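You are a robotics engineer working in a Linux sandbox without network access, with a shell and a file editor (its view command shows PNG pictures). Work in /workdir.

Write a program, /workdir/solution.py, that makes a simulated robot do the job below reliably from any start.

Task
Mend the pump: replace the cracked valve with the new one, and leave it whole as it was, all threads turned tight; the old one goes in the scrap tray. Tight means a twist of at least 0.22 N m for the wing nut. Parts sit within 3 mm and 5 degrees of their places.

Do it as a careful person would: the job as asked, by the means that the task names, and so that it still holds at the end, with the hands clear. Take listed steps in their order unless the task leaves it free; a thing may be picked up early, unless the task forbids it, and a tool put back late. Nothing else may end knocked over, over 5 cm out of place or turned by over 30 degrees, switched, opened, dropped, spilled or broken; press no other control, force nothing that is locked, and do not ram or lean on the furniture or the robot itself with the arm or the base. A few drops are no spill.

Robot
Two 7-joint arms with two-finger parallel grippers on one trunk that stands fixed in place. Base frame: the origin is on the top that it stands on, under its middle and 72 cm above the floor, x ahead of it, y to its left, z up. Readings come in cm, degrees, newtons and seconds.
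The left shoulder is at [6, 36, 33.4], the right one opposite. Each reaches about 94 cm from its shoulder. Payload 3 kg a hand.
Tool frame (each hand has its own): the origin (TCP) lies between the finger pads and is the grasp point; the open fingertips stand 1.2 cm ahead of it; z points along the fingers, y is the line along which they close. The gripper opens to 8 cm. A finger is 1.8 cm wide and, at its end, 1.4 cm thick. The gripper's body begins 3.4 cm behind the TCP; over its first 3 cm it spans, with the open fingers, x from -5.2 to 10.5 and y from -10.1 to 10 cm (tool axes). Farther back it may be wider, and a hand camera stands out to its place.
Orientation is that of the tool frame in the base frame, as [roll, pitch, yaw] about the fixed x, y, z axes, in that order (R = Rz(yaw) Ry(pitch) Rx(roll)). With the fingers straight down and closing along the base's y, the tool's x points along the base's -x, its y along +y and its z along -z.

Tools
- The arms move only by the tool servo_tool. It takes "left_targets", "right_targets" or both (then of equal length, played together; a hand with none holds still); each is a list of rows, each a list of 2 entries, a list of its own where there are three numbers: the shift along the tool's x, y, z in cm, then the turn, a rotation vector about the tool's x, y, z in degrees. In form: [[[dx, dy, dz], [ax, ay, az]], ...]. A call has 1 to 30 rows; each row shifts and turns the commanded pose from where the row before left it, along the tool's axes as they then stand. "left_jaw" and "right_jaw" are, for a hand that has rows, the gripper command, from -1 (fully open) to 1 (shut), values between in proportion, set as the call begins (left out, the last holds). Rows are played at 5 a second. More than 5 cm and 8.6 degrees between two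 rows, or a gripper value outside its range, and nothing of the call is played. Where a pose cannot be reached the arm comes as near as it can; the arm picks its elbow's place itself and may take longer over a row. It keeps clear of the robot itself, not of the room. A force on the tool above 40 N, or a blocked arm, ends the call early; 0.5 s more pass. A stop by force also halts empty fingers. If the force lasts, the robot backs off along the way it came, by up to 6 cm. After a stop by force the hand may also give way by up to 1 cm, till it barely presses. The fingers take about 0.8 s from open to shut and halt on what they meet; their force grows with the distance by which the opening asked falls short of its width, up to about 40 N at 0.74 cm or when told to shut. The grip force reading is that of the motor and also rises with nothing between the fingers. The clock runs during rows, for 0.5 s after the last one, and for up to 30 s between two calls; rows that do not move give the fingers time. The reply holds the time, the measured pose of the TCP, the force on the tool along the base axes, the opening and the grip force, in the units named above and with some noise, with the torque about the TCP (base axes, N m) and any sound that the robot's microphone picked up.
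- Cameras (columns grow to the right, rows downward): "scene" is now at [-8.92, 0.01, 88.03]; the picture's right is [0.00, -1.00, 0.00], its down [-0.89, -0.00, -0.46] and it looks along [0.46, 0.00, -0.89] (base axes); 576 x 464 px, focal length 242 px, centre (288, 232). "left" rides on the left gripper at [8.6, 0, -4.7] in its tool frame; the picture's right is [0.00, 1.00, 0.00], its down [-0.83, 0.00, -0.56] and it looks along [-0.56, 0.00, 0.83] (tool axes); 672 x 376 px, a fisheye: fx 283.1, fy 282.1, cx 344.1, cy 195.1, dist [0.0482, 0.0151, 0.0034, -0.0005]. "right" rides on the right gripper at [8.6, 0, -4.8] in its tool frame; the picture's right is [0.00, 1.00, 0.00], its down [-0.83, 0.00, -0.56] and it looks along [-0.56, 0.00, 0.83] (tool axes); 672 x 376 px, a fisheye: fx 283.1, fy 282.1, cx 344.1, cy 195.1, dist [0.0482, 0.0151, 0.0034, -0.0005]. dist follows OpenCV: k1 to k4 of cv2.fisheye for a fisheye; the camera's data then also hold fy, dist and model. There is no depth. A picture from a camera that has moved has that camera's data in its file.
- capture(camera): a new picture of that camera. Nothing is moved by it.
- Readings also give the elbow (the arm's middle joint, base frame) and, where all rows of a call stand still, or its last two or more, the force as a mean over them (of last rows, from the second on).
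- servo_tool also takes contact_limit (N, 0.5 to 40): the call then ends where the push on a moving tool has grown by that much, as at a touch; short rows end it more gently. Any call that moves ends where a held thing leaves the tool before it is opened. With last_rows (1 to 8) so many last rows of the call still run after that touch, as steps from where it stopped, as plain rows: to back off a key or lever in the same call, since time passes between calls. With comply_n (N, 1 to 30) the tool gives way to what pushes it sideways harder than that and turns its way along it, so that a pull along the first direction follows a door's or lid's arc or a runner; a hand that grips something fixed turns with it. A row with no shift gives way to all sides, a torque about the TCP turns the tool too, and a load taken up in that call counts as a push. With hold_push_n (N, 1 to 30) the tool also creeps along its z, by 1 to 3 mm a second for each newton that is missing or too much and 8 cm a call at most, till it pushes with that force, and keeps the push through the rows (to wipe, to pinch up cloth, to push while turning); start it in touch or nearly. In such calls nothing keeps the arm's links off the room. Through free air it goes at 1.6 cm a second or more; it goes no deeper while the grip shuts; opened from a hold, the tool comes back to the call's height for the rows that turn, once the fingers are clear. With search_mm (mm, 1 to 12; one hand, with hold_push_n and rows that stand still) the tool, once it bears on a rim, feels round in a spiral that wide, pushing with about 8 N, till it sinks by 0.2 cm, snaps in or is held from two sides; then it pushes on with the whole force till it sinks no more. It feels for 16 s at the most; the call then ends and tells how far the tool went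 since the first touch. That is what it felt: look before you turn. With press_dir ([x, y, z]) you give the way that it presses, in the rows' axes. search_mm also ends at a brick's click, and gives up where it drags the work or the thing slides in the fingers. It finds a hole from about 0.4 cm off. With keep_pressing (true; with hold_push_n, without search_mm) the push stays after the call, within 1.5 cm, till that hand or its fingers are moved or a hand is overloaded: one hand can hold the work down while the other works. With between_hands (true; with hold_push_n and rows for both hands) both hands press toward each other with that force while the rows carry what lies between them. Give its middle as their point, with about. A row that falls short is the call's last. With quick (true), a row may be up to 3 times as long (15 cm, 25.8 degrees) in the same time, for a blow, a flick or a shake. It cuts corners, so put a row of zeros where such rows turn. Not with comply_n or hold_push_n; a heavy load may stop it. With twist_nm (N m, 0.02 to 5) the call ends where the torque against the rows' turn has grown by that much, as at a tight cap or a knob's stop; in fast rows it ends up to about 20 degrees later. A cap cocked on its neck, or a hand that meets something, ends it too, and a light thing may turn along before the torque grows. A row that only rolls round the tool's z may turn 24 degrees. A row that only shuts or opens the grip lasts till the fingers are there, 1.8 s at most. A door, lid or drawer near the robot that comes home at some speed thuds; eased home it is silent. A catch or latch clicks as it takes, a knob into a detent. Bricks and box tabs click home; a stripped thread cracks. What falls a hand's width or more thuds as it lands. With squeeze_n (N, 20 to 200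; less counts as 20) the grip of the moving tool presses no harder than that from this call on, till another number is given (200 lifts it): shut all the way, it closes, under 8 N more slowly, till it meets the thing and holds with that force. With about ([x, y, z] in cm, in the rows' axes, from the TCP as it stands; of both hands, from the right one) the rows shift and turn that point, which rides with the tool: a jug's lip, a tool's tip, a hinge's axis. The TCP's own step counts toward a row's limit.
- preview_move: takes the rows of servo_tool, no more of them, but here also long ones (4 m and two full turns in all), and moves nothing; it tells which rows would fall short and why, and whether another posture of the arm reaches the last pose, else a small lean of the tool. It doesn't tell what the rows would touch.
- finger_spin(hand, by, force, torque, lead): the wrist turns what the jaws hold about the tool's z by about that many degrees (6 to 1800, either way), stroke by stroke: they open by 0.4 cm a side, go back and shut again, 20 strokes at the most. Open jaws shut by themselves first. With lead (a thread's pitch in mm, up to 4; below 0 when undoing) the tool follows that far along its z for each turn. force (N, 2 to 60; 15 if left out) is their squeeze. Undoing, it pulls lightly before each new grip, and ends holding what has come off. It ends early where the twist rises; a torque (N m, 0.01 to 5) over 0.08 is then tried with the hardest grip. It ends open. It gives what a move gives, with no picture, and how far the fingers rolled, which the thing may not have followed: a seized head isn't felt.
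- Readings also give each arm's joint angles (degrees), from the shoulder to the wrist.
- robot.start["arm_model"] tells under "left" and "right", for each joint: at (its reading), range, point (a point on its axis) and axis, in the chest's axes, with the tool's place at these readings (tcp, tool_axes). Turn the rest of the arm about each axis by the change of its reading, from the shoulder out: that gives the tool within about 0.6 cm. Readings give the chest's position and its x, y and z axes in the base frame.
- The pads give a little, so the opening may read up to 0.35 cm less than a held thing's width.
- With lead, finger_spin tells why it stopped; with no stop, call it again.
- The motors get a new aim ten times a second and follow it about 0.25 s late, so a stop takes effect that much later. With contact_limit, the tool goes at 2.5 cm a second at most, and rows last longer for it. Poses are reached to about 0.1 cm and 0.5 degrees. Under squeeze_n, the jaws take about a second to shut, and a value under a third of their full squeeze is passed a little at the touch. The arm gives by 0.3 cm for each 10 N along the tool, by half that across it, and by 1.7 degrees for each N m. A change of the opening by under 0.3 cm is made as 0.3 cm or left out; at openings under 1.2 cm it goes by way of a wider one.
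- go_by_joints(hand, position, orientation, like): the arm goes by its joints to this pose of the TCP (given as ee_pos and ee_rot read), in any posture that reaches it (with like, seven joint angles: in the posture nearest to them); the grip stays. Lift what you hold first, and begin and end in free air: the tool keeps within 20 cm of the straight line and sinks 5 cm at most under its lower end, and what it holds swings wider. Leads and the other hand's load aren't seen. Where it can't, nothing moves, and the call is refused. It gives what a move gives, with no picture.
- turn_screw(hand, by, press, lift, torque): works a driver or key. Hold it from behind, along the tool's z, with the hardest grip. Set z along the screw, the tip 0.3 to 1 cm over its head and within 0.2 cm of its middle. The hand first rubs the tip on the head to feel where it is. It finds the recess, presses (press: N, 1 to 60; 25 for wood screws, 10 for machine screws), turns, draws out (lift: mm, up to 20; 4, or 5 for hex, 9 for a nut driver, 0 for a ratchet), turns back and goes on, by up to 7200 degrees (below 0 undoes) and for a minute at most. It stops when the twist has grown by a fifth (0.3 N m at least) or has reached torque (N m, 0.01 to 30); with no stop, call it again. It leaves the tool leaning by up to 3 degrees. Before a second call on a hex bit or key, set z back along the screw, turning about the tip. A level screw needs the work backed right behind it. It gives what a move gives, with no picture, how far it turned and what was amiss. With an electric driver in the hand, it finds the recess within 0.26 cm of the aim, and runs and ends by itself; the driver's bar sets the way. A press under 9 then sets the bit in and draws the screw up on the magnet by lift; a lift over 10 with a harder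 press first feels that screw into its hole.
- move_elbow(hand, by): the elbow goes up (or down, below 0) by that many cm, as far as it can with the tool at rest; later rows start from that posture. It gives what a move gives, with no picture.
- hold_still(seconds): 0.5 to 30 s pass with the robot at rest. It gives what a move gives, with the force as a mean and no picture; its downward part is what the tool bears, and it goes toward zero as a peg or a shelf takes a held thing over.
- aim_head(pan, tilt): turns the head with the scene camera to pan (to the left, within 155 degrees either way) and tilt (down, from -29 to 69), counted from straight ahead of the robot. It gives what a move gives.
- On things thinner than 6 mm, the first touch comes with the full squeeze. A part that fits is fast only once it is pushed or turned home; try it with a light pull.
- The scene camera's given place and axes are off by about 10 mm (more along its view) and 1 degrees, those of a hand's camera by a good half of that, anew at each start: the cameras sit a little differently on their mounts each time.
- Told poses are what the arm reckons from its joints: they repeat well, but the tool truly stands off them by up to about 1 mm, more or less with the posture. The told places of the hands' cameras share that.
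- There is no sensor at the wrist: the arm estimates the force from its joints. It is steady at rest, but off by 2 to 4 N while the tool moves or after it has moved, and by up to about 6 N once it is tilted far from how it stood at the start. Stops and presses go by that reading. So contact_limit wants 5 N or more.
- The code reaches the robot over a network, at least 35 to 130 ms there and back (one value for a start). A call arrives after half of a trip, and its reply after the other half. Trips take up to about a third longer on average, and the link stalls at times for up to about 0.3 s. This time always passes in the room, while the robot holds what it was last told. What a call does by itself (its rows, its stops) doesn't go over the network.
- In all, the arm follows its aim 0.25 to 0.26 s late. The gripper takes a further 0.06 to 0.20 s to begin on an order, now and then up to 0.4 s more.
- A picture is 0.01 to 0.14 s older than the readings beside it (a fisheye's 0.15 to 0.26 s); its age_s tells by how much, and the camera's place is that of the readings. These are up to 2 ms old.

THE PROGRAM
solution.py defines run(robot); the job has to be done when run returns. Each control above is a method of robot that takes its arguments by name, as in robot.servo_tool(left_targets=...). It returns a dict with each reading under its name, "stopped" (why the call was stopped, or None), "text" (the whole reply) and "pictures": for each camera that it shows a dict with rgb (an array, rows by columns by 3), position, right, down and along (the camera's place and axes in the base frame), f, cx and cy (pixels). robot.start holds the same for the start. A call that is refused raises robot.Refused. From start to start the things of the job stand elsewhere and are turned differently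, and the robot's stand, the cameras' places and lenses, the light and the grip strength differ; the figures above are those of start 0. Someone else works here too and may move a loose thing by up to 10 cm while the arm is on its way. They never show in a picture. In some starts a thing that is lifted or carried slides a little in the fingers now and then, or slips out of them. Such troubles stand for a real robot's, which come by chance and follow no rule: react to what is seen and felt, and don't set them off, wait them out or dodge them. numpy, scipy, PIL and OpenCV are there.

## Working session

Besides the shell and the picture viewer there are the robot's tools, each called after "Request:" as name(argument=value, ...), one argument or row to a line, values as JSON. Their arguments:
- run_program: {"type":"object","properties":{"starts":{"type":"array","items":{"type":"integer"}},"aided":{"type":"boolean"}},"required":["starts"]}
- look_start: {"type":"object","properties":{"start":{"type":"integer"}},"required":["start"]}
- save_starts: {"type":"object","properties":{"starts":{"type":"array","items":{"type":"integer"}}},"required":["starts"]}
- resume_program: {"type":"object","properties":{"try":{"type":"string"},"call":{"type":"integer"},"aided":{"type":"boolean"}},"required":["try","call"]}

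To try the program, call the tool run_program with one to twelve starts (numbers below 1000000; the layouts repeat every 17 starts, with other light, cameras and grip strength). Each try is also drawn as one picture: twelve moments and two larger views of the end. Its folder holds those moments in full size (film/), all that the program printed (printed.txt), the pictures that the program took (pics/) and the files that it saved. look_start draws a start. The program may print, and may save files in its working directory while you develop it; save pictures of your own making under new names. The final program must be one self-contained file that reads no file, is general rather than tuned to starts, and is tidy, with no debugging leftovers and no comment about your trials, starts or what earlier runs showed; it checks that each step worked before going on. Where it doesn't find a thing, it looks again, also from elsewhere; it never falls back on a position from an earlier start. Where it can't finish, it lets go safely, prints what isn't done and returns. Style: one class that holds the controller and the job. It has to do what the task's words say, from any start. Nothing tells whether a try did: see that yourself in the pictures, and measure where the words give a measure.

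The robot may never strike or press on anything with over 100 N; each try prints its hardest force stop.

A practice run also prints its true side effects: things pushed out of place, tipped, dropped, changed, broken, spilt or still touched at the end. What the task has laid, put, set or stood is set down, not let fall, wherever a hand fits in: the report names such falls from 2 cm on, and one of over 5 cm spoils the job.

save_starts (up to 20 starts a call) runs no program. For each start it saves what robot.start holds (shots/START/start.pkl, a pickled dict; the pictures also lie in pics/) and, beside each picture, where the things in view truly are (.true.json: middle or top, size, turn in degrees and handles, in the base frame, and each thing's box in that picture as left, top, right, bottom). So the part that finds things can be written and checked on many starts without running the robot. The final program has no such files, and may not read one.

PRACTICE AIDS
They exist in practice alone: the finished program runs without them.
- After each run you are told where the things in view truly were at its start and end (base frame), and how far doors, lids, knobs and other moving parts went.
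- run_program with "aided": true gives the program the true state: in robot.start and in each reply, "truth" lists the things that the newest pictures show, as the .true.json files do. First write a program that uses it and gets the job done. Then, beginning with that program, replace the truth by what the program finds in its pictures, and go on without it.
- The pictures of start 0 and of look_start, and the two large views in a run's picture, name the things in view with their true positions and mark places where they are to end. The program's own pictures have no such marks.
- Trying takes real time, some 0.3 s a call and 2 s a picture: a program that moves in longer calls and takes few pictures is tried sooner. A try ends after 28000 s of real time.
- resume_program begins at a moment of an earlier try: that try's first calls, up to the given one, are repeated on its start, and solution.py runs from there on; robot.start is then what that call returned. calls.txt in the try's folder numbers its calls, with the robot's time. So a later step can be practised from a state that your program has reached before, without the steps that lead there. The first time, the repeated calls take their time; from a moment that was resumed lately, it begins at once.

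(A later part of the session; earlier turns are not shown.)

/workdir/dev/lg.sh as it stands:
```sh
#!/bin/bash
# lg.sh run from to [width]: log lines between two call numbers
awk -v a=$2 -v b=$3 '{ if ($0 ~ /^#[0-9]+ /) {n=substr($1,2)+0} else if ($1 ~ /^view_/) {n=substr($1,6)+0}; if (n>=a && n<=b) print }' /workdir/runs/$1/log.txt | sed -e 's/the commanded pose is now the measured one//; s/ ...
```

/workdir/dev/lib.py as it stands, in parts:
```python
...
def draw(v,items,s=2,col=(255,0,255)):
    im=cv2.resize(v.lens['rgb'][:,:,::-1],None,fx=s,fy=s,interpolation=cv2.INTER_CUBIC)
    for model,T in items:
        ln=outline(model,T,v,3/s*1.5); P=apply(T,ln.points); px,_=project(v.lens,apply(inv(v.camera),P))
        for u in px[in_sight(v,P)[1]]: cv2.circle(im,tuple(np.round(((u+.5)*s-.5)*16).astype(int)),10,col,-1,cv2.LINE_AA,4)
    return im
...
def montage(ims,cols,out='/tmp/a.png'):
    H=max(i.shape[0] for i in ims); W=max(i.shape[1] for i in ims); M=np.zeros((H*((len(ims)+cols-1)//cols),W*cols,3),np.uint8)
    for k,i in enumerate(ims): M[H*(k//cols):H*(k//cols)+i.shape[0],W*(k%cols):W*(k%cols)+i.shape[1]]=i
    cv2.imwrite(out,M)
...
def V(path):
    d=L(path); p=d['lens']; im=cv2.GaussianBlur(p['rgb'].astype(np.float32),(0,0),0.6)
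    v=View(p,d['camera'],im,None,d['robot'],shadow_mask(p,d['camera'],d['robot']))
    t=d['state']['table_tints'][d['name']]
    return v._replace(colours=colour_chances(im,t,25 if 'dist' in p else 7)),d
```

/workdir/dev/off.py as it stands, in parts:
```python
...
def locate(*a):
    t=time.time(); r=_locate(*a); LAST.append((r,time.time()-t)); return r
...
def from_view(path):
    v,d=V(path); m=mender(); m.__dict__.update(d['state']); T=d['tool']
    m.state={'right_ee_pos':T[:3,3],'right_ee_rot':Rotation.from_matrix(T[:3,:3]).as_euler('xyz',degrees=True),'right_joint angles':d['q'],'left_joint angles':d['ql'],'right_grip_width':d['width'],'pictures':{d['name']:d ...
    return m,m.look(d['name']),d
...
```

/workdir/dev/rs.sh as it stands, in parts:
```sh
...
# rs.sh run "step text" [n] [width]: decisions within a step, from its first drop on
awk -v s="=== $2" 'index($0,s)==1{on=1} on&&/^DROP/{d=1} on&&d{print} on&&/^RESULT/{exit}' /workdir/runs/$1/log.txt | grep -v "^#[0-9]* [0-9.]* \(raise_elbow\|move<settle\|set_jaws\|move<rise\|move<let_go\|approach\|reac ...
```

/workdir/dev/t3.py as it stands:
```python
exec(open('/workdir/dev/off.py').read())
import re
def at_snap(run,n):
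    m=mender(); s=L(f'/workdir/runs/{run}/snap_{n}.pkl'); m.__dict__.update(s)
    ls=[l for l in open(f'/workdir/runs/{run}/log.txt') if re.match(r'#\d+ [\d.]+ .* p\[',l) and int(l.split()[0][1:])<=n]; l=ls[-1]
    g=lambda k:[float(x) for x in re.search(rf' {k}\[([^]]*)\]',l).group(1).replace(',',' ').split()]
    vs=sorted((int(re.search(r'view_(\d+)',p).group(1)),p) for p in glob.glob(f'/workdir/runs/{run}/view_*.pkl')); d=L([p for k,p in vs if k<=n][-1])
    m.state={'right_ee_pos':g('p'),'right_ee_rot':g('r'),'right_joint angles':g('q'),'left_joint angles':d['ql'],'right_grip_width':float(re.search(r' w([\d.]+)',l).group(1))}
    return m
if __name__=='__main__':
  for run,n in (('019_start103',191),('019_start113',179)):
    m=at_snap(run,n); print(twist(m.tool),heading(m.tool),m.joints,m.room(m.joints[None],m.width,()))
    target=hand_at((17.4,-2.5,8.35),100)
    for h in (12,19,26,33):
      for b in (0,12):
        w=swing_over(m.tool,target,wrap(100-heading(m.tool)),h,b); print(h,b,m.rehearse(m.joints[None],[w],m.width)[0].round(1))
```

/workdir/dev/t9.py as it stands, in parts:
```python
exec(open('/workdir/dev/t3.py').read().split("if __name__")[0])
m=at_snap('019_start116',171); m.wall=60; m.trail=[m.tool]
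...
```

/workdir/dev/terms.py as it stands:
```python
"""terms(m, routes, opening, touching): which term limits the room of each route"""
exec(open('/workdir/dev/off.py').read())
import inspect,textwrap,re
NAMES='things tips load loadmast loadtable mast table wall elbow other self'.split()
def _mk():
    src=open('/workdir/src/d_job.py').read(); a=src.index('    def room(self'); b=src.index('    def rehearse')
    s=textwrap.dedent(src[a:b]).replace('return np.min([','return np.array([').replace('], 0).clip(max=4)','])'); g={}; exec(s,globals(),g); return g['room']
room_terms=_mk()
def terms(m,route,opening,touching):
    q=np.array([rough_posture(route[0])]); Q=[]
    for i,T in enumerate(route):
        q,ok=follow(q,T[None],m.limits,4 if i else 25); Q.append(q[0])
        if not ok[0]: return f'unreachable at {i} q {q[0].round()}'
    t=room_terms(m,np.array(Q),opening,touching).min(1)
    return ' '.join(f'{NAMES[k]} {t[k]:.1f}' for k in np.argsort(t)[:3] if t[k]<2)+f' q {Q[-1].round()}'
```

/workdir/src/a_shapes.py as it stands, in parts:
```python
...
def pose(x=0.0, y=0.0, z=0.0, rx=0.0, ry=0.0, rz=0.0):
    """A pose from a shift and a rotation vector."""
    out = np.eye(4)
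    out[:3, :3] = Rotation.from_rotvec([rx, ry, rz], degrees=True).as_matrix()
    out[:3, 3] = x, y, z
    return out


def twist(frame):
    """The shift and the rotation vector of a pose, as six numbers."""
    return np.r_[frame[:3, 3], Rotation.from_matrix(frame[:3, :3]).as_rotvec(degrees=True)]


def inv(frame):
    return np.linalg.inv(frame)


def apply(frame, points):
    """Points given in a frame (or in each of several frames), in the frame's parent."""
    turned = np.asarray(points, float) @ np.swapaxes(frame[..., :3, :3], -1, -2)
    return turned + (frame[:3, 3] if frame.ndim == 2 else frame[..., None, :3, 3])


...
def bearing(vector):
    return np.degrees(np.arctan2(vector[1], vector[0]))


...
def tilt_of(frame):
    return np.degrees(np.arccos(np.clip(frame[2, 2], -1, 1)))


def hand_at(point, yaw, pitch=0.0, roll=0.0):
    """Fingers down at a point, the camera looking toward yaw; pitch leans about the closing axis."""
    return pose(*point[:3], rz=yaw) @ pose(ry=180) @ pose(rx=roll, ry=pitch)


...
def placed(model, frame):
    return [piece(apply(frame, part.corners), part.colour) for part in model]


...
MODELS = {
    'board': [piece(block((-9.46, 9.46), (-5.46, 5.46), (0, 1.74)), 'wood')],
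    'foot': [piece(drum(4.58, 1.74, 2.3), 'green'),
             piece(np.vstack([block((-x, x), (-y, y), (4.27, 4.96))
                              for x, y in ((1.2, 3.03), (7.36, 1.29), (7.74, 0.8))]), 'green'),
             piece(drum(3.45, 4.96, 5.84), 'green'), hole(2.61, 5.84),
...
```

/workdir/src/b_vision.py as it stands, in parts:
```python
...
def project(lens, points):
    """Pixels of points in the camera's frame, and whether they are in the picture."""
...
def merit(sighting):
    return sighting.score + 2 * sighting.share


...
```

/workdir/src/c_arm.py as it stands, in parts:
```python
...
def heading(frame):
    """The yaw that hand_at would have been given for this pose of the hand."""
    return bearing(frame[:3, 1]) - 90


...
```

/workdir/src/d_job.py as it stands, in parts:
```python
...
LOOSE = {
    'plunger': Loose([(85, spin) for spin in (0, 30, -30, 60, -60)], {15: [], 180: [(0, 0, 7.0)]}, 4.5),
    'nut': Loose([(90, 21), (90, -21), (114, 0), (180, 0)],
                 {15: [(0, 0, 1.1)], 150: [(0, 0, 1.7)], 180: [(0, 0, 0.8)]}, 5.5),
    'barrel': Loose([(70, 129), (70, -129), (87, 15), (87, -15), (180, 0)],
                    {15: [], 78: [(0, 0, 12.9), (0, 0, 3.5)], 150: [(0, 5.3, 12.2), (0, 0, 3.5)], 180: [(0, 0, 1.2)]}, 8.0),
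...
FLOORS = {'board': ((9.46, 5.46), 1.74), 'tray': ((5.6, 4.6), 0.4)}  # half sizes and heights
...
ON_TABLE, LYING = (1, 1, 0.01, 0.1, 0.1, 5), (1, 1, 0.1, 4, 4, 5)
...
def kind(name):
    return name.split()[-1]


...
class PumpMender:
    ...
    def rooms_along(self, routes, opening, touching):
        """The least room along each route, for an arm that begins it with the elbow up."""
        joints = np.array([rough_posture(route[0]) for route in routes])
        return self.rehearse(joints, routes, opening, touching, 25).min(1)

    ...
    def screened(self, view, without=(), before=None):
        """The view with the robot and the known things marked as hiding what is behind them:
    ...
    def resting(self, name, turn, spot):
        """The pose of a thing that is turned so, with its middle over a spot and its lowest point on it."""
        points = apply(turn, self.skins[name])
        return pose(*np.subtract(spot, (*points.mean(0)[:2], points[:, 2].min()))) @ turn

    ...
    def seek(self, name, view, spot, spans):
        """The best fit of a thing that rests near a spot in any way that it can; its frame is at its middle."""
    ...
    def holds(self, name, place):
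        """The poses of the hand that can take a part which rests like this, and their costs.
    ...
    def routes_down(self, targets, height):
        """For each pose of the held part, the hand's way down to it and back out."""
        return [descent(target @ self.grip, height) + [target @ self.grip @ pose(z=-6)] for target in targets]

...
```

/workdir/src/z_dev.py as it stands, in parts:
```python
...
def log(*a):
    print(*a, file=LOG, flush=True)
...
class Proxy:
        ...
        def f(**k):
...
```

```bash
cd /workdir; awk '/^=== take out the far/{on=1} on{print}' runs/023_start142/log.txt | grep -v "raise_elbow\|pump \[" | head -48 | sed -e 's/the commanded pose is now the measured one//; s/ Tz[-0-9.]*//; s/, /,/g; s/  */ /g; s/ q\[[^]]*\]//; s/ scrap\[[^ ]*//; s/ barrel\[[^ ]*//; s/ new\[[^ ]*//' | cut -c1-190
```

```text
=== take out the far nut (snap_98) t=146.1 cpu=16
#100 151.1 approach<approach<reach 15 {'right_jaw': 0.2} p[11.92,21.24,25.63] r[-179.8,10.2,-79.9] F[-0.9,1.0,1.7] w3.31 g0.1 
 reach [ 9.56 22.78 21.64] yaw 100 lean [ -0. -10.] room 1.4 of 216 cpu 0.8
 view_103 right plunger[38.1,-42.0,8.1]/-100/0 nut[12.0,21.4,20.1]/-90/0 nut[34.0,0.0,1.2]/79/0 cra[12.0,15.0,6.0]/-90/0
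 locate nut span (0.15,0.15,0) -> [12.06 21.24 19.62 0.01 0.02 94.62] score 0.33 share 0.36 cpu 0.1
 locate nut span (0.15,0.15,0) -> [11.96 21.85 18.9 0.02 0.03 93.17] score 0.41 share 0.47 cpu 0.1
 seat far nut [ 0.47 0.02 -0.72 0.03 0.01 3.12]
#104 153.9 set_jaws<dip<unscrew 1 {'right_jaw': 1.0} p[11.97,21.22,25.63] r[-179.8,10.2,-79.9] F[-1.0,0.9,1.8] w0.0 g22.6 
#105 155.0 move<settle<dip 2 p[9.29,21.65,25.65] r[-179.7,10.2,-79.9] F[-1.5,1.5,-0.5] w0.0 g22.1 
#106 157.2 move<dip<unscrew 5 {'contact_limit': 10} p[9.29,21.55,21.61] r[179.6,9.8,-80.0] F[-1.4,1.8,1.6] w0.0 g22.5 
#107 160.8 crank<unscrew<bring 15 p[13.74,19.85,21.69] r[-179.9,9.8,-80.2] F[-0.9,0.6,0.7] w0.0 g22.0 
#108 167.4 crank<unscrew<bring 30 p[13.55,19.8,21.6] r[-180.0,10.0,-79.8] F[-1.5,0.8,1.8] w0.0 g22.0 
#109 174.0 crank<unscrew<bring 30 p[13.36,19.76,21.58] r[-180.0,10.0,-79.8] F[-2.0,-0.3,3.9] w0.0 g22.5 
#110 180.6 crank<unscrew<bring 30 p[13.22,19.76,21.56] r[-180.0,10.0,-79.8] F[-2.5,-1.1,1.7] w0.0 g22.5 
#111 182.2 crank<unscrew<bring 5 p[13.61,23.96,21.59] r[-179.9,9.9,-79.8] F[-1.2,1.9,2.2] w0.0 g22.5 
#112 183.4 leave_nut<unscrew<bring 3 p[13.57,24.02,25.53] r[-179.9,9.9,-79.8] F[-0.8,0.9,0.2] w0.0 g22.6 
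#113 184.6 set_jaws<leave_nut<unscrew 1 {'right_jaw': 0.2} p[13.59,24.03,25.53] r[-179.9,10.0,-79.8] F[-0.8,0.9,0.5] w3.2 g0.1 
 view_115 right plunger[38.1,-42.0,8.1]/-100/0 nut[12.0,21.4,20.8]/84/0 nut[34.0,0.0,1.2]/79/0 cra[12.0,15.0,6.1]/-90/0
 locate nut span (0.15,0.15,0) -> [11.9 21.42 19.6 0.05 0.02 84.43] score 0.42 share 0.85 cpu 0.1
 locate nut span (0.15,0.15,0) -> [11.67 21.83 18.92 -0.04 -0.03 81.69] score 0.41 share 0.61 cpu 0.1
 seat far nut [ 0.04 0.06 -0.02 0.05 -0.01 -5.65]
#117 189.0 approach<approach<reach 10 {'right_jaw': 0.2} p[11.94,21.42,25.16] r[179.9,0.0,-80.4] F[-0.7,0.7,1.0] w3.2 g0.1 
 reach [11.91 21.42 21.1 ] yaw 99 lean [-0.04 -0.02] room 1.6 of 18 cpu 0.3
 view_120 right plunger[38.1,-42.0,8.1]/-100/0 nut[12.0,21.4,20.8]/84/0 nut[34.0,0.0,1.2]/79/0 cra[12.0,15.0,6.1]/-90/0
 locate nut span (0.15,0.15,0) -> [11.92 21.4 19.63 0. 0.01 83.72] score 0.50 share 0.82 cpu 0.1
 locate nut span (0.15,0.15,0) -> [11.85 21.74 18.89 -0.01 0.02 83.43] score 0.36 share 0.50 cpu 0.1
 seat far nut [ 0.03 0.04 0.01 0.01 0. -6.36]
#121 191.3 move<take<pull_out 1 p[11.9,21.4,24.1] r[-179.7,-0.1,-81.5] F[0.7,1.2,1.3] w3.2 g0.0 
#122 193.2 take<pull_out<bring 3 {'contact_limit': 12} p[11.94,21.4,21.11] r[179.8,0.0,-81.5] F[-1.0,0.1,0.6] w3.2 g0.0 
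#123 194.4 take<pull_out<bring 1 {'right_jaw': 1.0} p[11.97,21.41,21.16] r[179.8,0.0,-81.0] F[0.4,0.9,0.9] w1.59 g30.4 
#124 195.6 pull_out<bring<go 3 {'contact_limit': 8} p[11.95,21.38,22.18] r[179.8,0.0,-81.0] F[-1.1,1.7,-0.5] w1.59 g29.8 
#125 196.6 move<pull_out<bring 2 p[11.98,21.38,25.15] r[179.8,0.0,-81.0] F[-0.8,0.0,0.4] w1.15 g0.1 
#127 198.4 approach<approach<reach 7 p[11.98,21.39,25.19] r[179.8,0.0,-81.0] F[-0.8,0.5,0.5] w0.0 g23.7 STOP stopped in row 1 (right hand): the held thing left the tool; stopped in row 1 (ri
!!! RuntimeError('the far nut slipped out of the fingers') ['bring:1420','put_aside:1224','reach:834','approach:1560','approach:824','travel:1592','play:666','call:647']
#128 199.2 back_off<<module> 1 p[11.98,21.39,25.2] r[179.8,0.0,-81.0] F[-0.8,0.6,0.6] w0.0 g23.2 
=== take out the far nut (snap_129) t=200.3 cpu=20
 view_131 right plunger[38.1,-42.0,8.1]/-100/0 nut[12.0,21.4,20.8]/95/0 nut[34.0,0.0,1.2]/79/0 cra[12.0,15.0,6.1]/-90/0
 locate nut span (0.15,0.15,0) -> [11.97 21.39 19.63 -0.02 -0.04 96.51] score 0.49 share 0.88 cpu 0.1
 locate nut span (0.15,0.15,0) -> [ 12.06 21.48 18.91 -0.02 0. 100.38] score 0.28 share 0.57 cpu 0.1
 seat far nut [ 0.02 0. 0.01 -0.03 -0.01 6.49]
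#133 205.0 approach<approach<reach 7 {'right_jaw': 0.2} p[11.97,21.32,25.68] r[180.0,9.9,-79.9] F[-1.4,1.1,0.8] w3.2 g0.2 
 reach [ 9.6 22.81 21.64] yaw 100 lean [ 0. -10.] room 1.4 of 216 cpu 0.7
 view_136 right plunger[38.1,-42.0,8.1]/-100/0 nut[12.0,21.4,20.8]/95/0 nut[34.0,0.0,1.2]/79/0 cra[12.0,15.0,6.1]/-90/0
 locate nut span (0.15,0.15,0) -> [11.99 21.37 19.64 0.05 -0.01 97.18] score 0.53 share 0.90 cpu 0.1
 locate nut span (0.15,0.15,0) -> [11.93 21.79 18.9 -0.01 -0.03 96.98] score 0.33 share 0.61 cpu 0.1
 seat far nut [ 0.01 -0.01 0.01 0.03 -0.03 7.11]
#137 207.8 set_jaws<dip<unscrew 1 {'right_jaw': 1.0} p[11.96,21.3,25.68] r[180.0,9.9,-79.9] F[-1.2,1.0,0.8] w0.0 g23.5 
#138 208.8 move<settle<dip 2 p[9.42,20.87,25.63] r[-179.9,9.9,-80.0] F[0.2,1.2,-0.3] w0.0 g23.4 
```

```bash
cd /workdir; dev/lg.sh 023_start142 138 165 400 | grep -v "raise_elbow\|pump \[\|locate" | sed -e 's/ Tz[-0-9.]*//; s/ q\[[^]]*\]//; s/ plunger\[[^ ]*//; s/ new\[[^ ]*//; s/ r\[[^]]*\]//' | cut -c1-200; cat > /tmp/t.py <<'E'
exec(open('/workdir/dev/terms.py').read()); src=open('/workdir/dev/t3.py').read(); exec(src[src.index('import re'):].split("if __name__")[0])
m=at_snap('023_start137',163); print({k:v[:3,3] for k,v in m.places.items()})
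ways = list(product(((0, 0), (2, 1), (2, -1), (-2, 1), (-2, -1)), range(0, 360, 15), (0, 15, 30, 40, -15, -30)))
tray=m.places['tray']; targets = [m.resting(m.held, hand_at((0, 0, 0), yaw, pitch) @ inv(m.grip), apply(tray, (*spot, .4))) for spot, yaw, pitch in ways]
R=m.routes_down(targets,8.0); rooms=m.rooms_along(R,m.width+1.3,['table'])
for k in np.argsort(-rooms)[:5]: print(ways[k],terms(m,R[k],3.8,['table']))
E
python /tmp/t.py; grep "sight tray" runs/023_start137/log.txt runs/023_start135/log.txt runs/023_start141/log.txt; grep -A12 "=== scrap" runs/023_start135/log.txt | grep "reach \["
```

```text
#138 208.8 move<settle<dip 2 p[9.42,20.87,25.63] F[0.2,1.2,-0.3] w0.0 g23.4 
#139 210.9 move<dip<unscrew 4 {'contact_limit': 10} p[9.3,20.93,21.65] F[-0.7,0.1,0.9] w0.0 g23.9 
#140 214.6 crank<unscrew<bring 15 p[10.81,18.9,21.65] F[-7.1,0.2,1.7] w0.0 g0.0 STOP stopped in row 14 : the force on the tool passed its limit at 45 N (the readings are from after the stop); stops so
#141 215.8 leave_nut<unscrew<bring 3 p[10.88,18.81,25.67] F[-1.0,1.0,-0.3] w0.0 g0.0 stops so far: 1,the hardest at 45 N
#142 217.0 set_jaws<leave_nut<unscrew 1 {'right_jaw': 0.2} p[10.86,18.82,25.66] F[-0.9,1.1,-0.1] w3.2 g0.0 stops so far: 1,the hardest at 45 N
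#143 hold_still stops so far: 1,the hardest at 45 N
 view_144 right barrel[8.9,15.0,12.6]/-90/0 nut[12.0,21.4,20.8]/96/0 nut[34.0,0.0,1.2]/79/0
 seat far nut [ 0.03 0.02 0.01 -0.04 0.05 4.13]
!!! RuntimeError('the far nut does not come loose') ['bring:1415','unscrew:1352']
#145 219.3 back_off<<module> 1 p[10.86,18.82,25.66] F[-0.9,1.1,-0.2] w3.2 g0.1 stops so far: 1,the hardest at 45 N
=== take out the far nut (snap_145) t=219.3 cpu=21
#147 221.9 approach<approach<reach 6 {'right_jaw': 0.2} p[11.98,21.33,25.65] F[-1.8,1.2,1.9] w3.2 g0.1 stops so far: 1,the hardest at 45 N
 reach [ 9.58 22.79 21.64] yaw 100 lean [ 0. -10.] room 1.4 of 216 cpu 0.7
#149 hold_still stops so far: 1,the hardest at 45 N
 view_150 right barrel[8.9,15.0,12.6]/-90/0 nut[12.0,21.4,20.8]/96/0 nut[34.0,0.0,1.2]/79/0 cra[12.0,15.0,6.1]/-90/0
 seat far nut [ 0.01 0.02 0.01 -0.02 -0.02 6.53]
#151 224.7 set_jaws<dip<unscrew 1 {'right_jaw': 1.0} p[11.97,21.32,25.65] F[-1.6,1.2,2.0] w0.0 g23.5 stops so far: 1,the hardest at 45 N
#152 225.7 move<settle<dip 2 p[9.35,20.92,25.64] F[0.4,1.3,0.1] w0.0 g23.6 stops so far: 1,the hardest at 45 N
#153 227.9 move<dip<unscrew 5 {'contact_limit': 10} p[9.29,20.91,21.57] F[-1.0,0.9,0.6] w0.0 g23.5 stops so far: 1,the hardest at 45 N
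#154 231.6 crank<unscrew<bring 15 p[10.82,18.93,21.72] F[-7.8,0.1,1.6] w0.0 g0.0 STOP stopped in row 14 : the force on the tool passed its limit at 45 N (the readings are from after the stop); stops s
#155 232.8 leave_nut<unscrew<bring 3 p[10.89,18.85,25.73] F[-1.6,0.8,1.1] w0.0 g0.0 stops so far: 2,the hardest at 45 N
#156 234.0 set_jaws<leave_nut<unscrew 1 {'right_jaw': 0.2} p[10.87,18.87,25.72] F[-1.5,0.8,1.0] w3.2 g0.0 stops so far: 2,the hardest at 45 N
#157 hold_still stops so far: 2,the hardest at 45 N
 view_158 right barrel[8.9,15.0,12.6]/-90/0 nut[12.0,21.4,20.8]/96/0 nut[34.0,0.0,1.2]/79/0
 seat far nut [ 0.02 0.01 0.01 -0.05 0.02 4.35]
!!! RuntimeError('the far nut does not come loose') ['bring:1415','unscrew:1352']
#159 236.3 back_off<<module> 1 p[10.87,18.87,25.72] F[-1.4,0.9,1.1] w3.2 g0.0 stops so far: 2,the hardest at 45 N
=== take out the far nut (snap_159) t=236.3 cpu=22
#161 238.8 approach<approach<reach 6 {'right_jaw': 0.2} p[11.94,21.36,25.74] F[-1.6,1.5,2.0] w3.2 g0.0 stops so far: 2,the hardest at 45 N
 reach [ 9.56 22.81 21.64] yaw 100 lean [ 0. -10.] room 1.4 of 216 cpu 0.7
#163 hold_still stops so far: 2,the hardest at 45 N
 view_164 right barrel[8.9,15.0,12.6]/-90/0 nut[12.0,21.4,20.8]/96/0 nut[34.0,0.0,1.2]/79/0 cra[12.0,15.0,6.1]/-90/0
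 seat far nut [ 0.04 -0.01 0. 0.07 -0.04 7.48]
#165 241.4 set_jaws<dip<unscrew 1 {'right_jaw': 1.0} p[11.96,21.29,25.64] F[-1.5,1.8,1.3] w0.0 g22.6 stops so far: 2,the hardest at 45 N
{'board': array([12.04, 14.81, -0.  ]), 'foot': array([12.04, 14.81, -0.  ]), 'leaflet': array([36.13, 34.31,  0.  ]), 'new valve': array([17.54, -3.19,  0.  ]), 'tray': array([  4. , -21.9,   0. ]), 'plunger': array([ 38.  , -42.03,   0.  ]), 'near nut': array([33.98, -0.04,  0.  ]), 'far nut': array([29.  , -7.04,  0.  ]), 'barrel': array([ 45.54, -21.18,   0.  ])}
((-2, 1), 90, 40) mast -0.4 load 0.7 tips 0.9 q [ 96.   1.   1. 164.   6.  55.   2.]
((-2, 1), 120, 40) mast -1.4 tips 0.8 load 0.9 q [113.   1.  -1. 164.  -6.  55.  -3.]
((-2, 1), 105, 40) mast -3.8 load 0.8 tips 0.9 q [105.   1.  -0. 163.  -0.  55.  -0.]
((-2, -1), 300, 0) unreachable at 0 q [ 107.  -96.    0.  171.    0.   91. -193.]
((-2, -1), 300, 15) unreachable at 0 q [ 117.  -96.    6.  171.    8.   89. -189.]
runs/023_start137/log.txt:      sight tray [  4.  -21.9   0. ] yaw 1 tilt 0 
runs/023_start135/log.txt:      sight tray [  4.   -20.28   0.  ] yaw 179 tilt 0 
runs/023_start135/log.txt:      sight tray [  3.94 -20.88   0.  ] yaw 179 tilt 0 
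runs/023_start141/log.txt:      sight tray [  4.   -21.17   0.  ] yaw 1 tilt 0 
runs/023_start141/log.txt:      sight tray [  3.72 -21.16   0.  ] yaw -0 tilt 0 
      reach [11.92 14.93  7.35] yaw 131 lean [ 0.01 -0.  ] room 0.9 of 60 cpu 0.6
```

```bash
cd /workdir; cat > /tmp/t.py <<'E'
exec(open('/workdir/dev/terms.py').read()); src=open('/workdir/dev/t3.py').read(); exec(src[src.index('import re'):].split("if __name__")[0])
m=at_snap('023_start137',163); print(m.limits.tolist())
ways = list(product(((0, 0), (2.4, 1.4), (-2.4, 1.4)), range(0, 360, 10), (-45,-30,-15,0, 15, 30, 37,45,52), (-30,-15,0,15,30)))
for y in (-21,-22.5):
  tray=m.places['tray']=pose(4,y); targets = [m.resting(m.held, hand_at((0, 0, 0), *w) @ inv(m.grip), apply(tray, (*spot, .4))) for spot, *w in ways]
  R=m.routes_down(targets,8.0); rooms=m.rooms_along(R,m.width+1.3,['table']); print(y,(rooms>-.3).sum(),(rooms>.3).sum())
  for k in np.argsort(-rooms)[:14]: print(ways[k],round(180-tilt_of(R[k][0])),terms(m,R[k],3.8,['table']))
E
python /tmp/t.py; for r in 135 141; do grep -A28 "=== scrap" runs/023_start$r/log.txt | grep "reach \["; done
```

```text
[[-164.0, 164.0], [-99.0, 99.0], [-164.0, 164.0], [6.0, 174.0], [-164.0, 164.0], [-33.0, 179.0], [-209.0, 119.0]]
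-21 152 42
((0, 0), 90, 45, -15) 47 things 0.9 mast 1.2 tips 1.6 q [ 79.   7.   4. 159.  10.  61. -15.]
((0, 0), 120, 30, -30) 42 things 0.8 tips 1.2 table 1.8 q [ 82.   3.   4. 163.   9.  57. -42.]
((0, 0), 90, 37, -30) 48 tips 0.8 things 0.9 table 1.5 q [ 66.   5.   7. 162.  18.  59. -33.]
((0, 0), 130, 30, -30) 42 tips 0.8 things 1.3 mast 1.5 q [ 88.   3.   3. 162.   5.  57. -43.]
((0, 0), 70, 45, 0) 45 things 0.7 mast 1.9 q [ 80.   5.   3. 161.  11.  59.   4.]
((0, 0), 80, 45, -15) 47 things 0.7 tips 1.5 q [ 73.   6.   5. 160.  13.  60. -14.]
((0, 0), 100, 37, 30) 48 things 0.7 tips 0.8 table 1.5 q [127.   6.  -7. 161. -16.  60.  34.]
((2.4, 1.4), 40, 52, 0) 52 tips 0.7 load 0.7 things 1.0 q [ 57.  11.   5. 157.  19.  63.   6.]
((-2.4, 1.4), 50, 45, 0) 45 load 0.6 things 0.7 tips 0.9 q [ 73.   4.   6. 163.  23.  57.   8.]
((0, 0), 100, 37, -30) 48 things 0.6 tips 0.9 table 1.5 q [ 71.   7.   6. 160.  14.  60. -34.]
((-2.4, 1.4), 140, 45, 0) 45 tips 0.6 load 0.6 mast 1.0 q [127.   6.  -4. 159. -14.  59.  -6.]
((-2.4, 1.4), 140, 52, 0) 52 tips 0.6 mast 0.7 load 0.7 q [128.  13.  -4. 153. -13.  65.  -5.]
((-2.4, 1.4), 70, 45, -15) 47 load 0.6 things 1.3 tips 1.6 q [ 71.   6.   7. 161.  22.  59. -11.]
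((2.4, 1.4), 120, 45, 15) 47 load 0.6 things 0.7 mast 1.2 q [121.   6.  -7. 161. -20.  59.  12.]
-22.5 124 34
((0, 0), 90, 45, 0) 45 mast 1.1 things 1.1 q [ 93.   4.   1. 162.   3.  59.   1.]
((0, 0), 80, 45, 0) 45 things 0.9 mast 1.8 q [ 87.   4.   2. 163.   7.  58.   2.]
((0, 0), 90, 45, -15) 47 things 0.9 tips 1.6 self 1.8 q [ 79.   6.   4. 162.  10.  60. -15.]
((0, 0), 90, 37, 30) 48 things 0.9 tips 1.0 table 1.5 q [121.   6.  -5. 162. -11.  60.  35.]
((0, 0), 100, 45, -15) 47 mast 0.8 things 1.1 tips 1.8 q [ 86.   6.   3. 161.   6.  60. -16.]
((0, 0), 70, 45, 15) 47 mast 0.8 things 0.9 tips 1.6 q [ 93.   6.  -1. 160.   4.  61.  20.]
((0, 0), 120, 37, -30) 48 mast 0.7 things 0.8 tips 1.0 q [ 84.   6.   4. 161.   6.  61. -37.]
((2.4, 1.4), 40, 52, 0) 52 tips 0.7 load 0.7 things 1.0 q [ 56.   9.   5. 159.  18.  62.   5.]
((0, 0), 60, 45, 15) 47 things 0.6 mast 0.9 tips 1.3 q [ 87.   6.   0. 161.   7.  60.  21.]
((-2.4, 1.4), 130, 45, 0) 45 load 0.6 tips 0.7 things 1.3 q [121.   5.  -3. 160.  -9.  59.  -4.]
((-2.4, 1.4), 140, 45, 0) 45 tips 0.6 load 0.6 self 0.8 q [127.   5.  -3. 161. -13.  58.  -5.]
((-2.4, 1.4), 140, 52, 0) 52 tips 0.6 load 0.7 things 1.0 q [129.  11.  -3. 156. -12.  65.  -4.]
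((-2.4, 1.4), 70, 52, -15) 54 load 0.6 things 0.8 table 1.4 q [ 69.  12.   7. 158.  19.  64. -10.]
((0, 0), 50, 37, 30) 48 tips 0.6 mast 0.7 things 0.9 q [ 95.   7.  -2. 160.   4.  61.  40.]
      reach [11.92 14.93  7.35] yaw 131 lean [ 0.01 -0.  ] room 0.9 of 60 cpu 0.6
      reach [  4.04 -19.11   3.85] yaw 90 lean [-0. 40.] room 1.3 of 720 cpu 0.7
      reach [11.97 14.95  7.35] yaw 133 lean [0. 0.] room 0.9 of 60 cpu 0.5
      reach [27.02 -5.18  2.2 ] yaw 108 lean [  0. -25.] room 1.3 of 192 cpu 0.5
      reach [  5.99 -19.64   3.09] yaw 90 lean [-0. 40.] room -0.2 of 720 cpu 0.5
```

```bash
cd /workdir; cat > dev/ev.sh <<'E'
#!/bin/bash
# ev.sh run "step text" key [n] [w]: events of a step from its first trouble on; key = truth label prefix
awk -v s="=== $2" 'index($0,s)==1{on=1} on&&/^DROP|^!!!/{d=1} on&&d{print} on&&/^RESULT/{exit}' /workdir/runs/$1/log.txt | grep -v "^#[0-9]* [0-9.]* \(go_by_joints\|raise_elbow\|move<settle\|set_jaws\|move<rise\|move<let_go\|approach\|reach\|pick \|outlooks\|trace\|back_off\|move<take\|move<set_down\)[^S]*$\|locate\|(test)\|^===\|load exp\|pump \[\|hold_still" | sed -e 's/the commanded pose is now the measured one//; s/(right hand)//; s/, /,/g; s/  */ /g; s/ Tz[-0-9.]*//; s/ F\[[^]]*\]//; s/ g[0-9.]* q\[[^]]*\]//; s/ cpu [0-9.]*//; s/.right_jaw.: /jaw/; s/.contact_limit.: /lim/; s/ r\[[^]]*\]//; s/RuntimeError//; s/stops so far.*//' | awk -v k="$3" '/^ view_/{o=" " $1 ($2=="scene"?" S":""); for(i=3;i<=NF;i++) if(index($i,k)==1) o=o " " $i; printf "%s", o; v=1; next} {print; v=0}' | head -${4:-30} | cut -c1-${5:-170}
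E
chmod +x dev/ev.sh; echo 133; dev/ev.sh 023_start133 "take out the far" nut 22; echo 140;  dev/ev.sh 023_start140 "take out the near" nut 30
```

```text
133
DROP far nut [26.07 10.3 23.47 0.24 -0.02 81.53]
 view_146 nut[23.9,16.3,0.7]/131/114 nut[33.9,0.0,1.2]/81/0 sight far nut [24.75 16.9 1.23] yaw -49 tilt 114 upset
 reach NONE of 192 best room -0.5
 view_148 nut[23.9,16.3,0.7]/131/114 nut[33.9,0.0,1.2]/81/0 sight far nut [24.76 16.9 1.23] yaw -50 tilt 114 upset
 reach NONE of 192 best room -0.5
 view_150 nut[23.9,16.3,0.7]/131/114 nut[33.9,0.0,1.2]/81/0 sight far nut [24.75 16.91 1.23] yaw -49 tilt 114 upset
 reach [ 36. -26. 42.] yaw 45 lean [0. 0.] room 4.0 of 16
 reach NONE of 192 best room -0.3
!!! ('the hand cannot get at the far nut') ['bring:1418','pick:1187']
 reach [ 36. -26. 42.] yaw 45 lean [0. 0.] room 4.0 of 16
 reach NONE of 192 best room -0.5
 view_176 nut[23.9,16.3,0.7]/131/114 nut[33.9,0.0,1.2]/81/0 sight far nut [25.38 16.55 1.22] yaw -60 tilt 114 upset
 reach NONE of 192 best room -0.3
 view_178 nut[23.9,16.3,0.7]/131/114 nut[33.9,0.0,1.2]/81/0 sight far nut [25.37 16.56 1.22] yaw -60 tilt 114 upset
 reach [ 36. -26. 42.] yaw 45 lean [0. 0.] room 4.0 of 16
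 reach NONE of 192 best room -0.3
!!! ('the hand cannot get at the far nut') ['bring:1418','pick:1187']
 reach [ 36. -26. 42.] yaw 45 lean [0. 0.] room 4.0 of 16
 reach NONE of 192 best room -0.3
 view_204 nut[23.9,16.3,0.7]/131/114 nut[33.9,0.0,1.2]/81/0 sight far nut [25.05 16.93 1.23] yaw -46 tilt 115 upset
 reach NONE of 192 best room -0.4
 view_206 nut[23.9,16.3,0.7]/131/114 nut[33.9,0.0,1.2]/81/0 sight far nut [25.01 16.96 1.23] yaw -45 tilt 114 upset
140
DROP near nut [27.17 1.05 23.63 0.08 0.26 78.53]
 view_95 nut[12.0,11.4,20.1]/-90/0 nut[18.5,0.4,1.2]/-95/0 sight near nut [18.5 0.55 0. ] yaw 85 tilt 0 
 reach [18.67 0.55 1.49] yaw 180 lean [ 0. -25.] room -0.0 of 236
 view_100 nut[12.0,11.4,20.1]/-90/0 nut[18.5,0.4,1.2]/-95/0 sight near nut [18.49 0.44 0. ] yaw 86 tilt 0 
#102 156.4 take<pick<bring 3 {lim12} p[18.86,0.55,1.66] w5.49 
#103 157.6 take<pick<bring 1 {jaw1.0} p[18.84,0.49,1.57] w3.67 
DROP near nut [30.74 0.6 4.05 0.17 0.13 64.87]
 view_111 nut[12.0,11.4,20.1]/-90/0 nut[19.6,0.3,0.8]/-48/90 sight near nut NONE upset
 reach [38.23 -2.21 22. ] yaw 159 lean [0. 0.] room 4.0 of 9
 view_116 nut[12.0,11.4,20.1]/-90/0 nut[19.6,0.3,0.8]/-48/90 sight near nut [20.53 1.24 0.84] yaw -56 tilt 89 upset
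 reach [19.3 0.28 1.49] yaw 185 lean [ 0. -25.] room 0.4 of 192
 view_121 nut[12.0,11.4,20.1]/-90/0 nut[19.6,0.3,0.8]/-48/90 sight near nut NONE upset
 sight near nut NONE upset
 reach [28.5 1.91 22. ] yaw 185 lean [-0. 0.] room 4.0 of 9
 view_126 nut[12.0,11.4,20.1]/-90/0 nut[19.6,0.3,0.8]/-48/90 sight near nut [20.57 0.98 1.22] yaw -58 tilt 113 upset
 reach [19.41 0.16 1.49] yaw 182 lean [ -0. -25.] room 0.5 of 192
 view_131 nut[12.0,11.4,20.1]/-90/0 nut[19.6,0.3,0.8]/-48/90 sight near nut NONE upset
 sight near nut NONE upset
 reach [28.56 1.25 22. ] yaw 182 lean [-0. -0.] room 4.0 of 9
 view_136 nut[12.0,11.4,20.1]/-90/0 nut[19.6,0.3,0.8]/-48/90 sight near nut [20.51 1.12 0.82] yaw -54 tilt 88 upset
 reach [19.32 0.07 1.49] yaw 172 lean [ -0. -25.] room 0.3 of 192
 view_141 nut[12.0,11.4,20.1]/-90/0 nut[19.6,0.3,0.8]/-48/90 sight near nut NONE upset
 sight near nut NONE upset
 reach [28.43 0.03 22. ] yaw 172 lean [-0. 0.] room 4.0 of 9
 view_146 nut[12.0,11.4,20.1]/-90/0 nut[19.6,0.3,0.8]/-48/90 sight near nut [20.47 0.99 1.21] yaw -54 tilt 113 upset
 reach [19.37 0.09 1.49] yaw 186 lean [ 0. -25.] room 0.4 of 192
 view_151 nut[12.0,11.4,20.1]/-90/0 nut[19.6,0.3,0.8]/-48/90 sight near nut NONE upset
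 sight near nut NONE upset
 reach [28.43 1.8 22. ] yaw 186 lean [0. 0.] room 4.0 of 9
 view_156 nut[12.0,11.4,20.1]/-90/0 nut[19.6,0.3,0.8]/-48/90 sight near nut [20.47 1.25 0.83] yaw -47 tilt 89 upset
```

```bash
cd /workdir; cat > /tmp/t.py <<'E'
exec(open('/workdir/dev/terms.py').read())
def why(p,name,n=6):
    m,v,d=from_view(f'/workdir/runs/{p}.pkl'); T=[f for f in d['fits'] if f[0]==name][-1][2][0]; m.places[name]=T
    print(p,T[:3,3],round(tilt_of(T)),'wall',m.wall,{k:v[:2,3].round() for k,v in m.places.items() if k not in m.fitted or k=='foot'})
    hands,costs=m.holds(name,T); routes=[[h@pose(z=-r) for r in(6,3,0)] for h in hands]; o=LOOSE[kind(name)].opening; rooms=m.rooms_along(routes,o,[name,'table'])
    for k in np.argsort(-rooms)[:n]: print('  ',round(heading(hands[k])),twist(inv(hand_at((0,0,0),heading(hands[k])))@hands[k])[4].round(),terms(m,routes[k],o,[name,'table']))
if __name__=='__main__': why('023_start133/view_148','far nut',10)
E
cp /tmp/t.py dev/why.py; python dev/why.py; grep -A8 "view_121" runs/023_start140/log.txt | grep locate | cut -c1-130; cat dev/show.py | head -30; python dev/show.py 023_start140 116 121
```

```text
023_start133/view_148 [24.76 16.9   1.23] 114 wall 57.0 {'foot': array([12., 15.]), 'leaflet': array([33., 36.]), 'new valve': array([ 1., 22.]), 'tray': array([16., -4.]), 'plunger': array([ 38., -38.]), 'near nut': array([34.,  0.]), 'far nut': array([25., 17.])}
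   25 15.0 things -0.5 q [ 64.  37.   5. 116.  12.  39.  33.]
   -20 15.0 things -0.6 tips 2.0 q [ 59.  35.  11. 124.  22.  24.  67.]
   -200 -15.0 things -0.6 tips 2.0 q [  59.   35.   11.  124.   22.   24. -113.]
   -5 15.0 things -0.6 q [ 60.  35.   9. 121.  19.  30.  55.]
   10 15.0 things -0.7 q [ 62.  36.   7. 119.  16.  35.  44.]
   40 15.0 things -0.8 q [ 67.  37.   3. 115.   8.  41.  22.]
   -140 -25.0 things -1.0 table 0.6 q [  64.   41.    5.  106.   10.   55. -160.]
   -185 -25.0 things -1.1 table 0.6 q [  54.   38.   13.  117.   26.   38. -133.]
   -200 -25.0 things -1.3 table 0.6 q [  51.   37.   16.  122.   32.   30. -125.]
   -170 -25.0 things -1.3 table 0.6 q [  57.   39.   10.  113.   21.   45. -142.]
      locate ? span (2, 2, 0) -> [19.74  0.61  0.88  0.67  1.39 30.02] score 0.23 share 0.41 cpu 0.2
      locate ? span (2, 2, 0) -> [20.33  0.65  0.8  91.58  4.54 39.08] score 0.21 share 0.51 cpu 0.1
      locate ? span (2, 2, 0) -> [ 19.67   0.58   0.77  89.59 -33.86 -62.33] score 0.28 share 0.56 cpu 0.1
      locate ? span (2, 2, 0) -> [ 19.39   0.49   0.8  108.75 -43.14 -26.13] score 0.23 share 0.46 cpu 0.1
      locate ? span (2, 2, 0) -> [  21.33    0.75    1.46    6.98 -179.65   -0.43] score 0.23 share 0.33 cpu 0.1
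      locate ? span (13, 13, 0) -> [19.74  0.61  0.88  0.67  1.39 30.02] score 0.23 share 0.41 cpu 0.6
      locate ? span (13, 13, 0) -> [20.33  0.65  0.8  91.58  4.54 39.08] score 0.21 share 0.51 cpu 0.7
"""show.py run n[:x0,y0,x1,y1] ...: saved views with the fits drawn"""
exec(open('/workdir/dev/lib.py').read())
ims=[]
for a in sys.argv[2:]:
    run,a=(a.split('/') if '/' in a else (sys.argv[1],a))
    n,*box=a.split(':'); v,d=V(f'/workdir/runs/{run}/view_{n}.pkl'); v=v._replace(hidden=v.hidden&False)
    items=[(MODELS[m],o[0]) for m,f,o in d['fits'] if m in MODELS]
    if box and box[0]=='f':
        c=project(v.lens,apply(inv(v.camera),apply(items[-1][1],(0,0,1))))[0]; box=[int(c[0])-60,int(c[1])-50,int(c[0])+60,int(c[1])+50]
    elif box: box=[int(x) for x in box[0].split(',')]
    s=max(1,int(500/(box[2]-box[0]))) if box else 1
    im=draw(v,items,s)
    if box: im=im[max(box[1],0)*s:box[3]*s,max(box[0],0)*s:box[2]*s]
    cv2.putText(im,n,(5,20),0,.6,(0,0,255),2); ims.append(im)
montage(ims,3 if ims[0].shape[1]<600 else 2)
```

```bash
cd /workdir; cat > dev/crop.py <<'E'
"""crop.py key run/n ...: crops round the true place of a thing, without marks (left) """
exec(open('/workdir/dev/lib.py').read())
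ims=[]; key=sys.argv[1].replace('_',' ')
for a in sys.argv[2:]:
    run,n=a.split('/'); n,*r=n.split(':'); r=int(r[0]) if r else 60; v,d=V(f'/workdir/runs/{run}/view_{n}.pkl')
    ts=[t for t in d['truth'] if key in t['name']]; t=min(ts,key=lambda t:t['centre'][2]); c=project(v.lens,apply(inv(v.camera),t['centre']))[0].astype(int)
    im=cv2.copyMakeBorder(v.lens['rgb'][:,:,::-1],r,r,r,r,cv2.BORDER_CONSTANT)[c[1]:c[1]+2*r,c[0]:c[0]+2*r]
    im=cv2.resize(im,(420,420),interpolation=cv2.INTER_CUBIC); cv2.putText(im,a[-7:],(5,20),0,.6,(0,0,255),2); ims.append(im)
montage(ims,3)
E
python dev/crop.py nut 023_start140/111 023_start140/116 023_start140/121 023_start133/146 023_start133/176 023_start133/204 && echo ok
```

```text
ok
```

View /tmp/a.png

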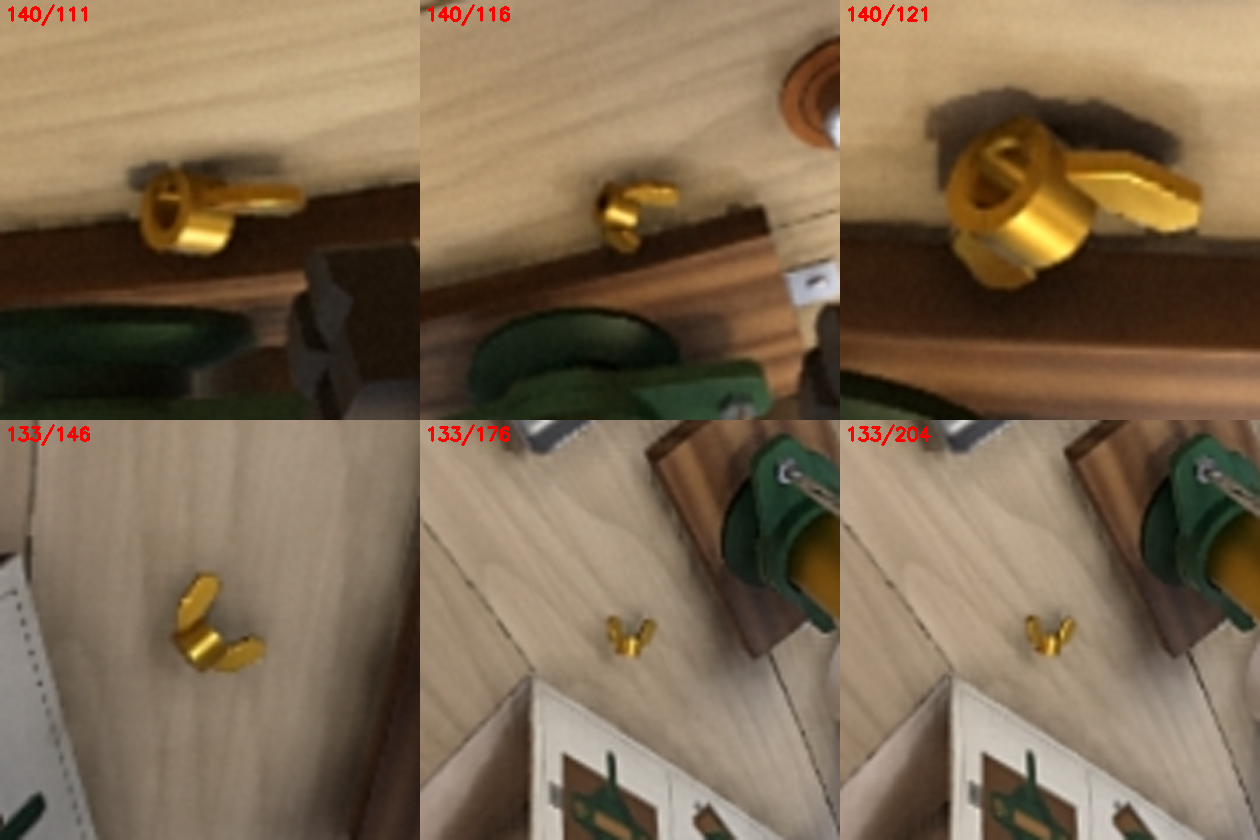

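```bash
cd /workdir; cat > /tmp/t.py <<'E'
exec(open('/workdir/dev/off.py').read())
m,v,d=from_view('/workdir/runs/023_start140/view_121.pkl'); name='near nut'
print([t for t in d['truth'] if 'nut' in t['name']][-1])
vv=m.screened(v,[name,*FLOORS],m.places[name]); f=m.seek(name,vv,(19.6,.5,0),(2,2,0)); mid=pose(*m.skins[name].mean(0)); T=f.frame@inv(mid); print(f.score,f.share,tilt_of(T),T[:3,:3])
model=placed(MODELS[name],inv(mid))
g=locate(model,[f.frame],(.6,.6,.3),.3,np.diag((15,15,15)),vv,(1,1,.5,10,10,10)); T2=g.frame@inv(mid); print(g.score,g.share,tilt_of(T2),T2[:3,:3],g.frame[:3,3])
c=project(v.lens,apply(inv(v.camera),f.frame[:3,3]))[0].astype(int)
ims=[draw(vv,[(MODELS[name],X)],4)[(c[1]-60)*4:(c[1]+60)*4,(c[0]-60)*4:(c[0]+60)*4] for X in (T,T2)]
ims.append(cv2.resize((v.colours['brass']*255*~vv.hidden).astype(np.uint8)[c[1]-60:c[1]+60,c[0]-60:c[0]+60,None].repeat(3,2),None,fx=4,fy=4)); montage(ims,3)
E
python /tmp/t.py
```

```text
{'name': 'wing nut', 'centre': [19.6, 0.3, 0.8], 'size': [3.8, 1.6, 2.4], 'yaw': -48.0, 'tilt': 90, 'foot_top_z': [0.0, 1.6]}
0.27418147114312846 0.5416666666666666 89.03055753411091 [[ 0.46  0.18 -0.87]
 [-0.82 -0.28 -0.49]
 [-0.34  0.94  0.02]]
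0.3749163920462219 0.42962962962962964 81.89311134665672 [[ 0.5   0.29 -0.81]
 [-0.8  -0.19 -0.56]
 [-0.32  0.94  0.14]] [20.23  0.6   1.23]
```

View /tmp/a.png

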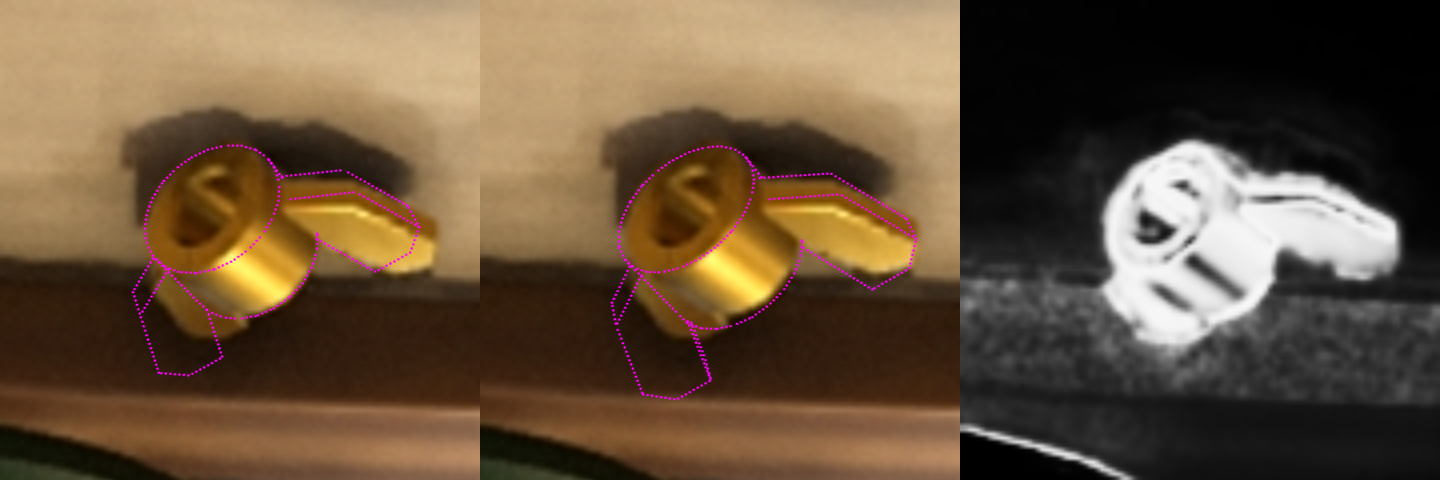

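```bash
cd /workdir; cat > /tmp/t.py <<'E'
exec(open('/workdir/dev/off.py').read())
m,v,d=from_view('/workdir/runs/023_start140/view_121.pkl'); name='near nut'
vv=m.screened(v,[name,*FLOORS],m.places[name]); mid=pose(*m.skins[name].mean(0)); model=placed(MODELS[name],inv(mid)); out=[]
for spin in (-21,-10,0,10,21):
  for yaw in (-65,-56,-48,-40):
    G=m.resting(name,pose(rz=yaw)@pose(rx=90)@pose(rz=spin),(19.7,.5,0))@mid
    g=locate(model,[G],(1,1,0),.3,[(0,0,4)],vv,LYING); T=g.frame@inv(mid); out.append((merit(g),spin,yaw,g.score,g.share,T))
out.sort(key=lambda o:-o[0])
for o in out[:6]: print(o[1:3],np.round(o[3:5],2),round(bearing(o[5][:3,0])),round(tilt_of(o[5])),o[5][2,0].round(2),apply(o[5],(0,0,1.17)))
c=project(v.lens,apply(inv(v.camera),(19.7,.5,.8)))[0].astype(int)
ims=[draw(vv,[(MODELS[name],o[5])],4)[(c[1]-60)*4:(c[1]+60)*4,(c[0]-60)*4:(c[0]+60)*4] for o in out[:3]]; montage(ims,3)
E
python /tmp/t.py; grep -h "^   view" runs/02[23]_*/log.txt | grep -o "nut\[[^ ]*" | sort -u | awk -F/ '{print $3}' | sort -n | uniq -c | tr '\n' ' '
```

```text
(0, -48) [0.38 0.96] -49 90 0.0 [19.64  0.32  0.83]
(0, -40) [0.36 0.97] -48 90 0.0 [19.64  0.32  0.83]
(0, -56) [0.37 0.96] -49 90 -0.0 [19.64  0.32  0.83]
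(-10, -56) [0.34 0.82] -53 88 -0.11 [19.57  0.35  0.86]
(-10, -48) [0.34 0.82] -53 88 -0.11 [19.57  0.35  0.86]
(-10, -65) [0.33 0.71] -55 89 -0.12 [19.54  0.37  0.82]
    138 0       5 1       1 2       1 5       1 8       1 26       1 34       1 37       1 45       4 47       8 48       2 49       1 50       1 54       1 55       1 56       2 62       2 63       1 68       1 78       7 90      30 114 
```

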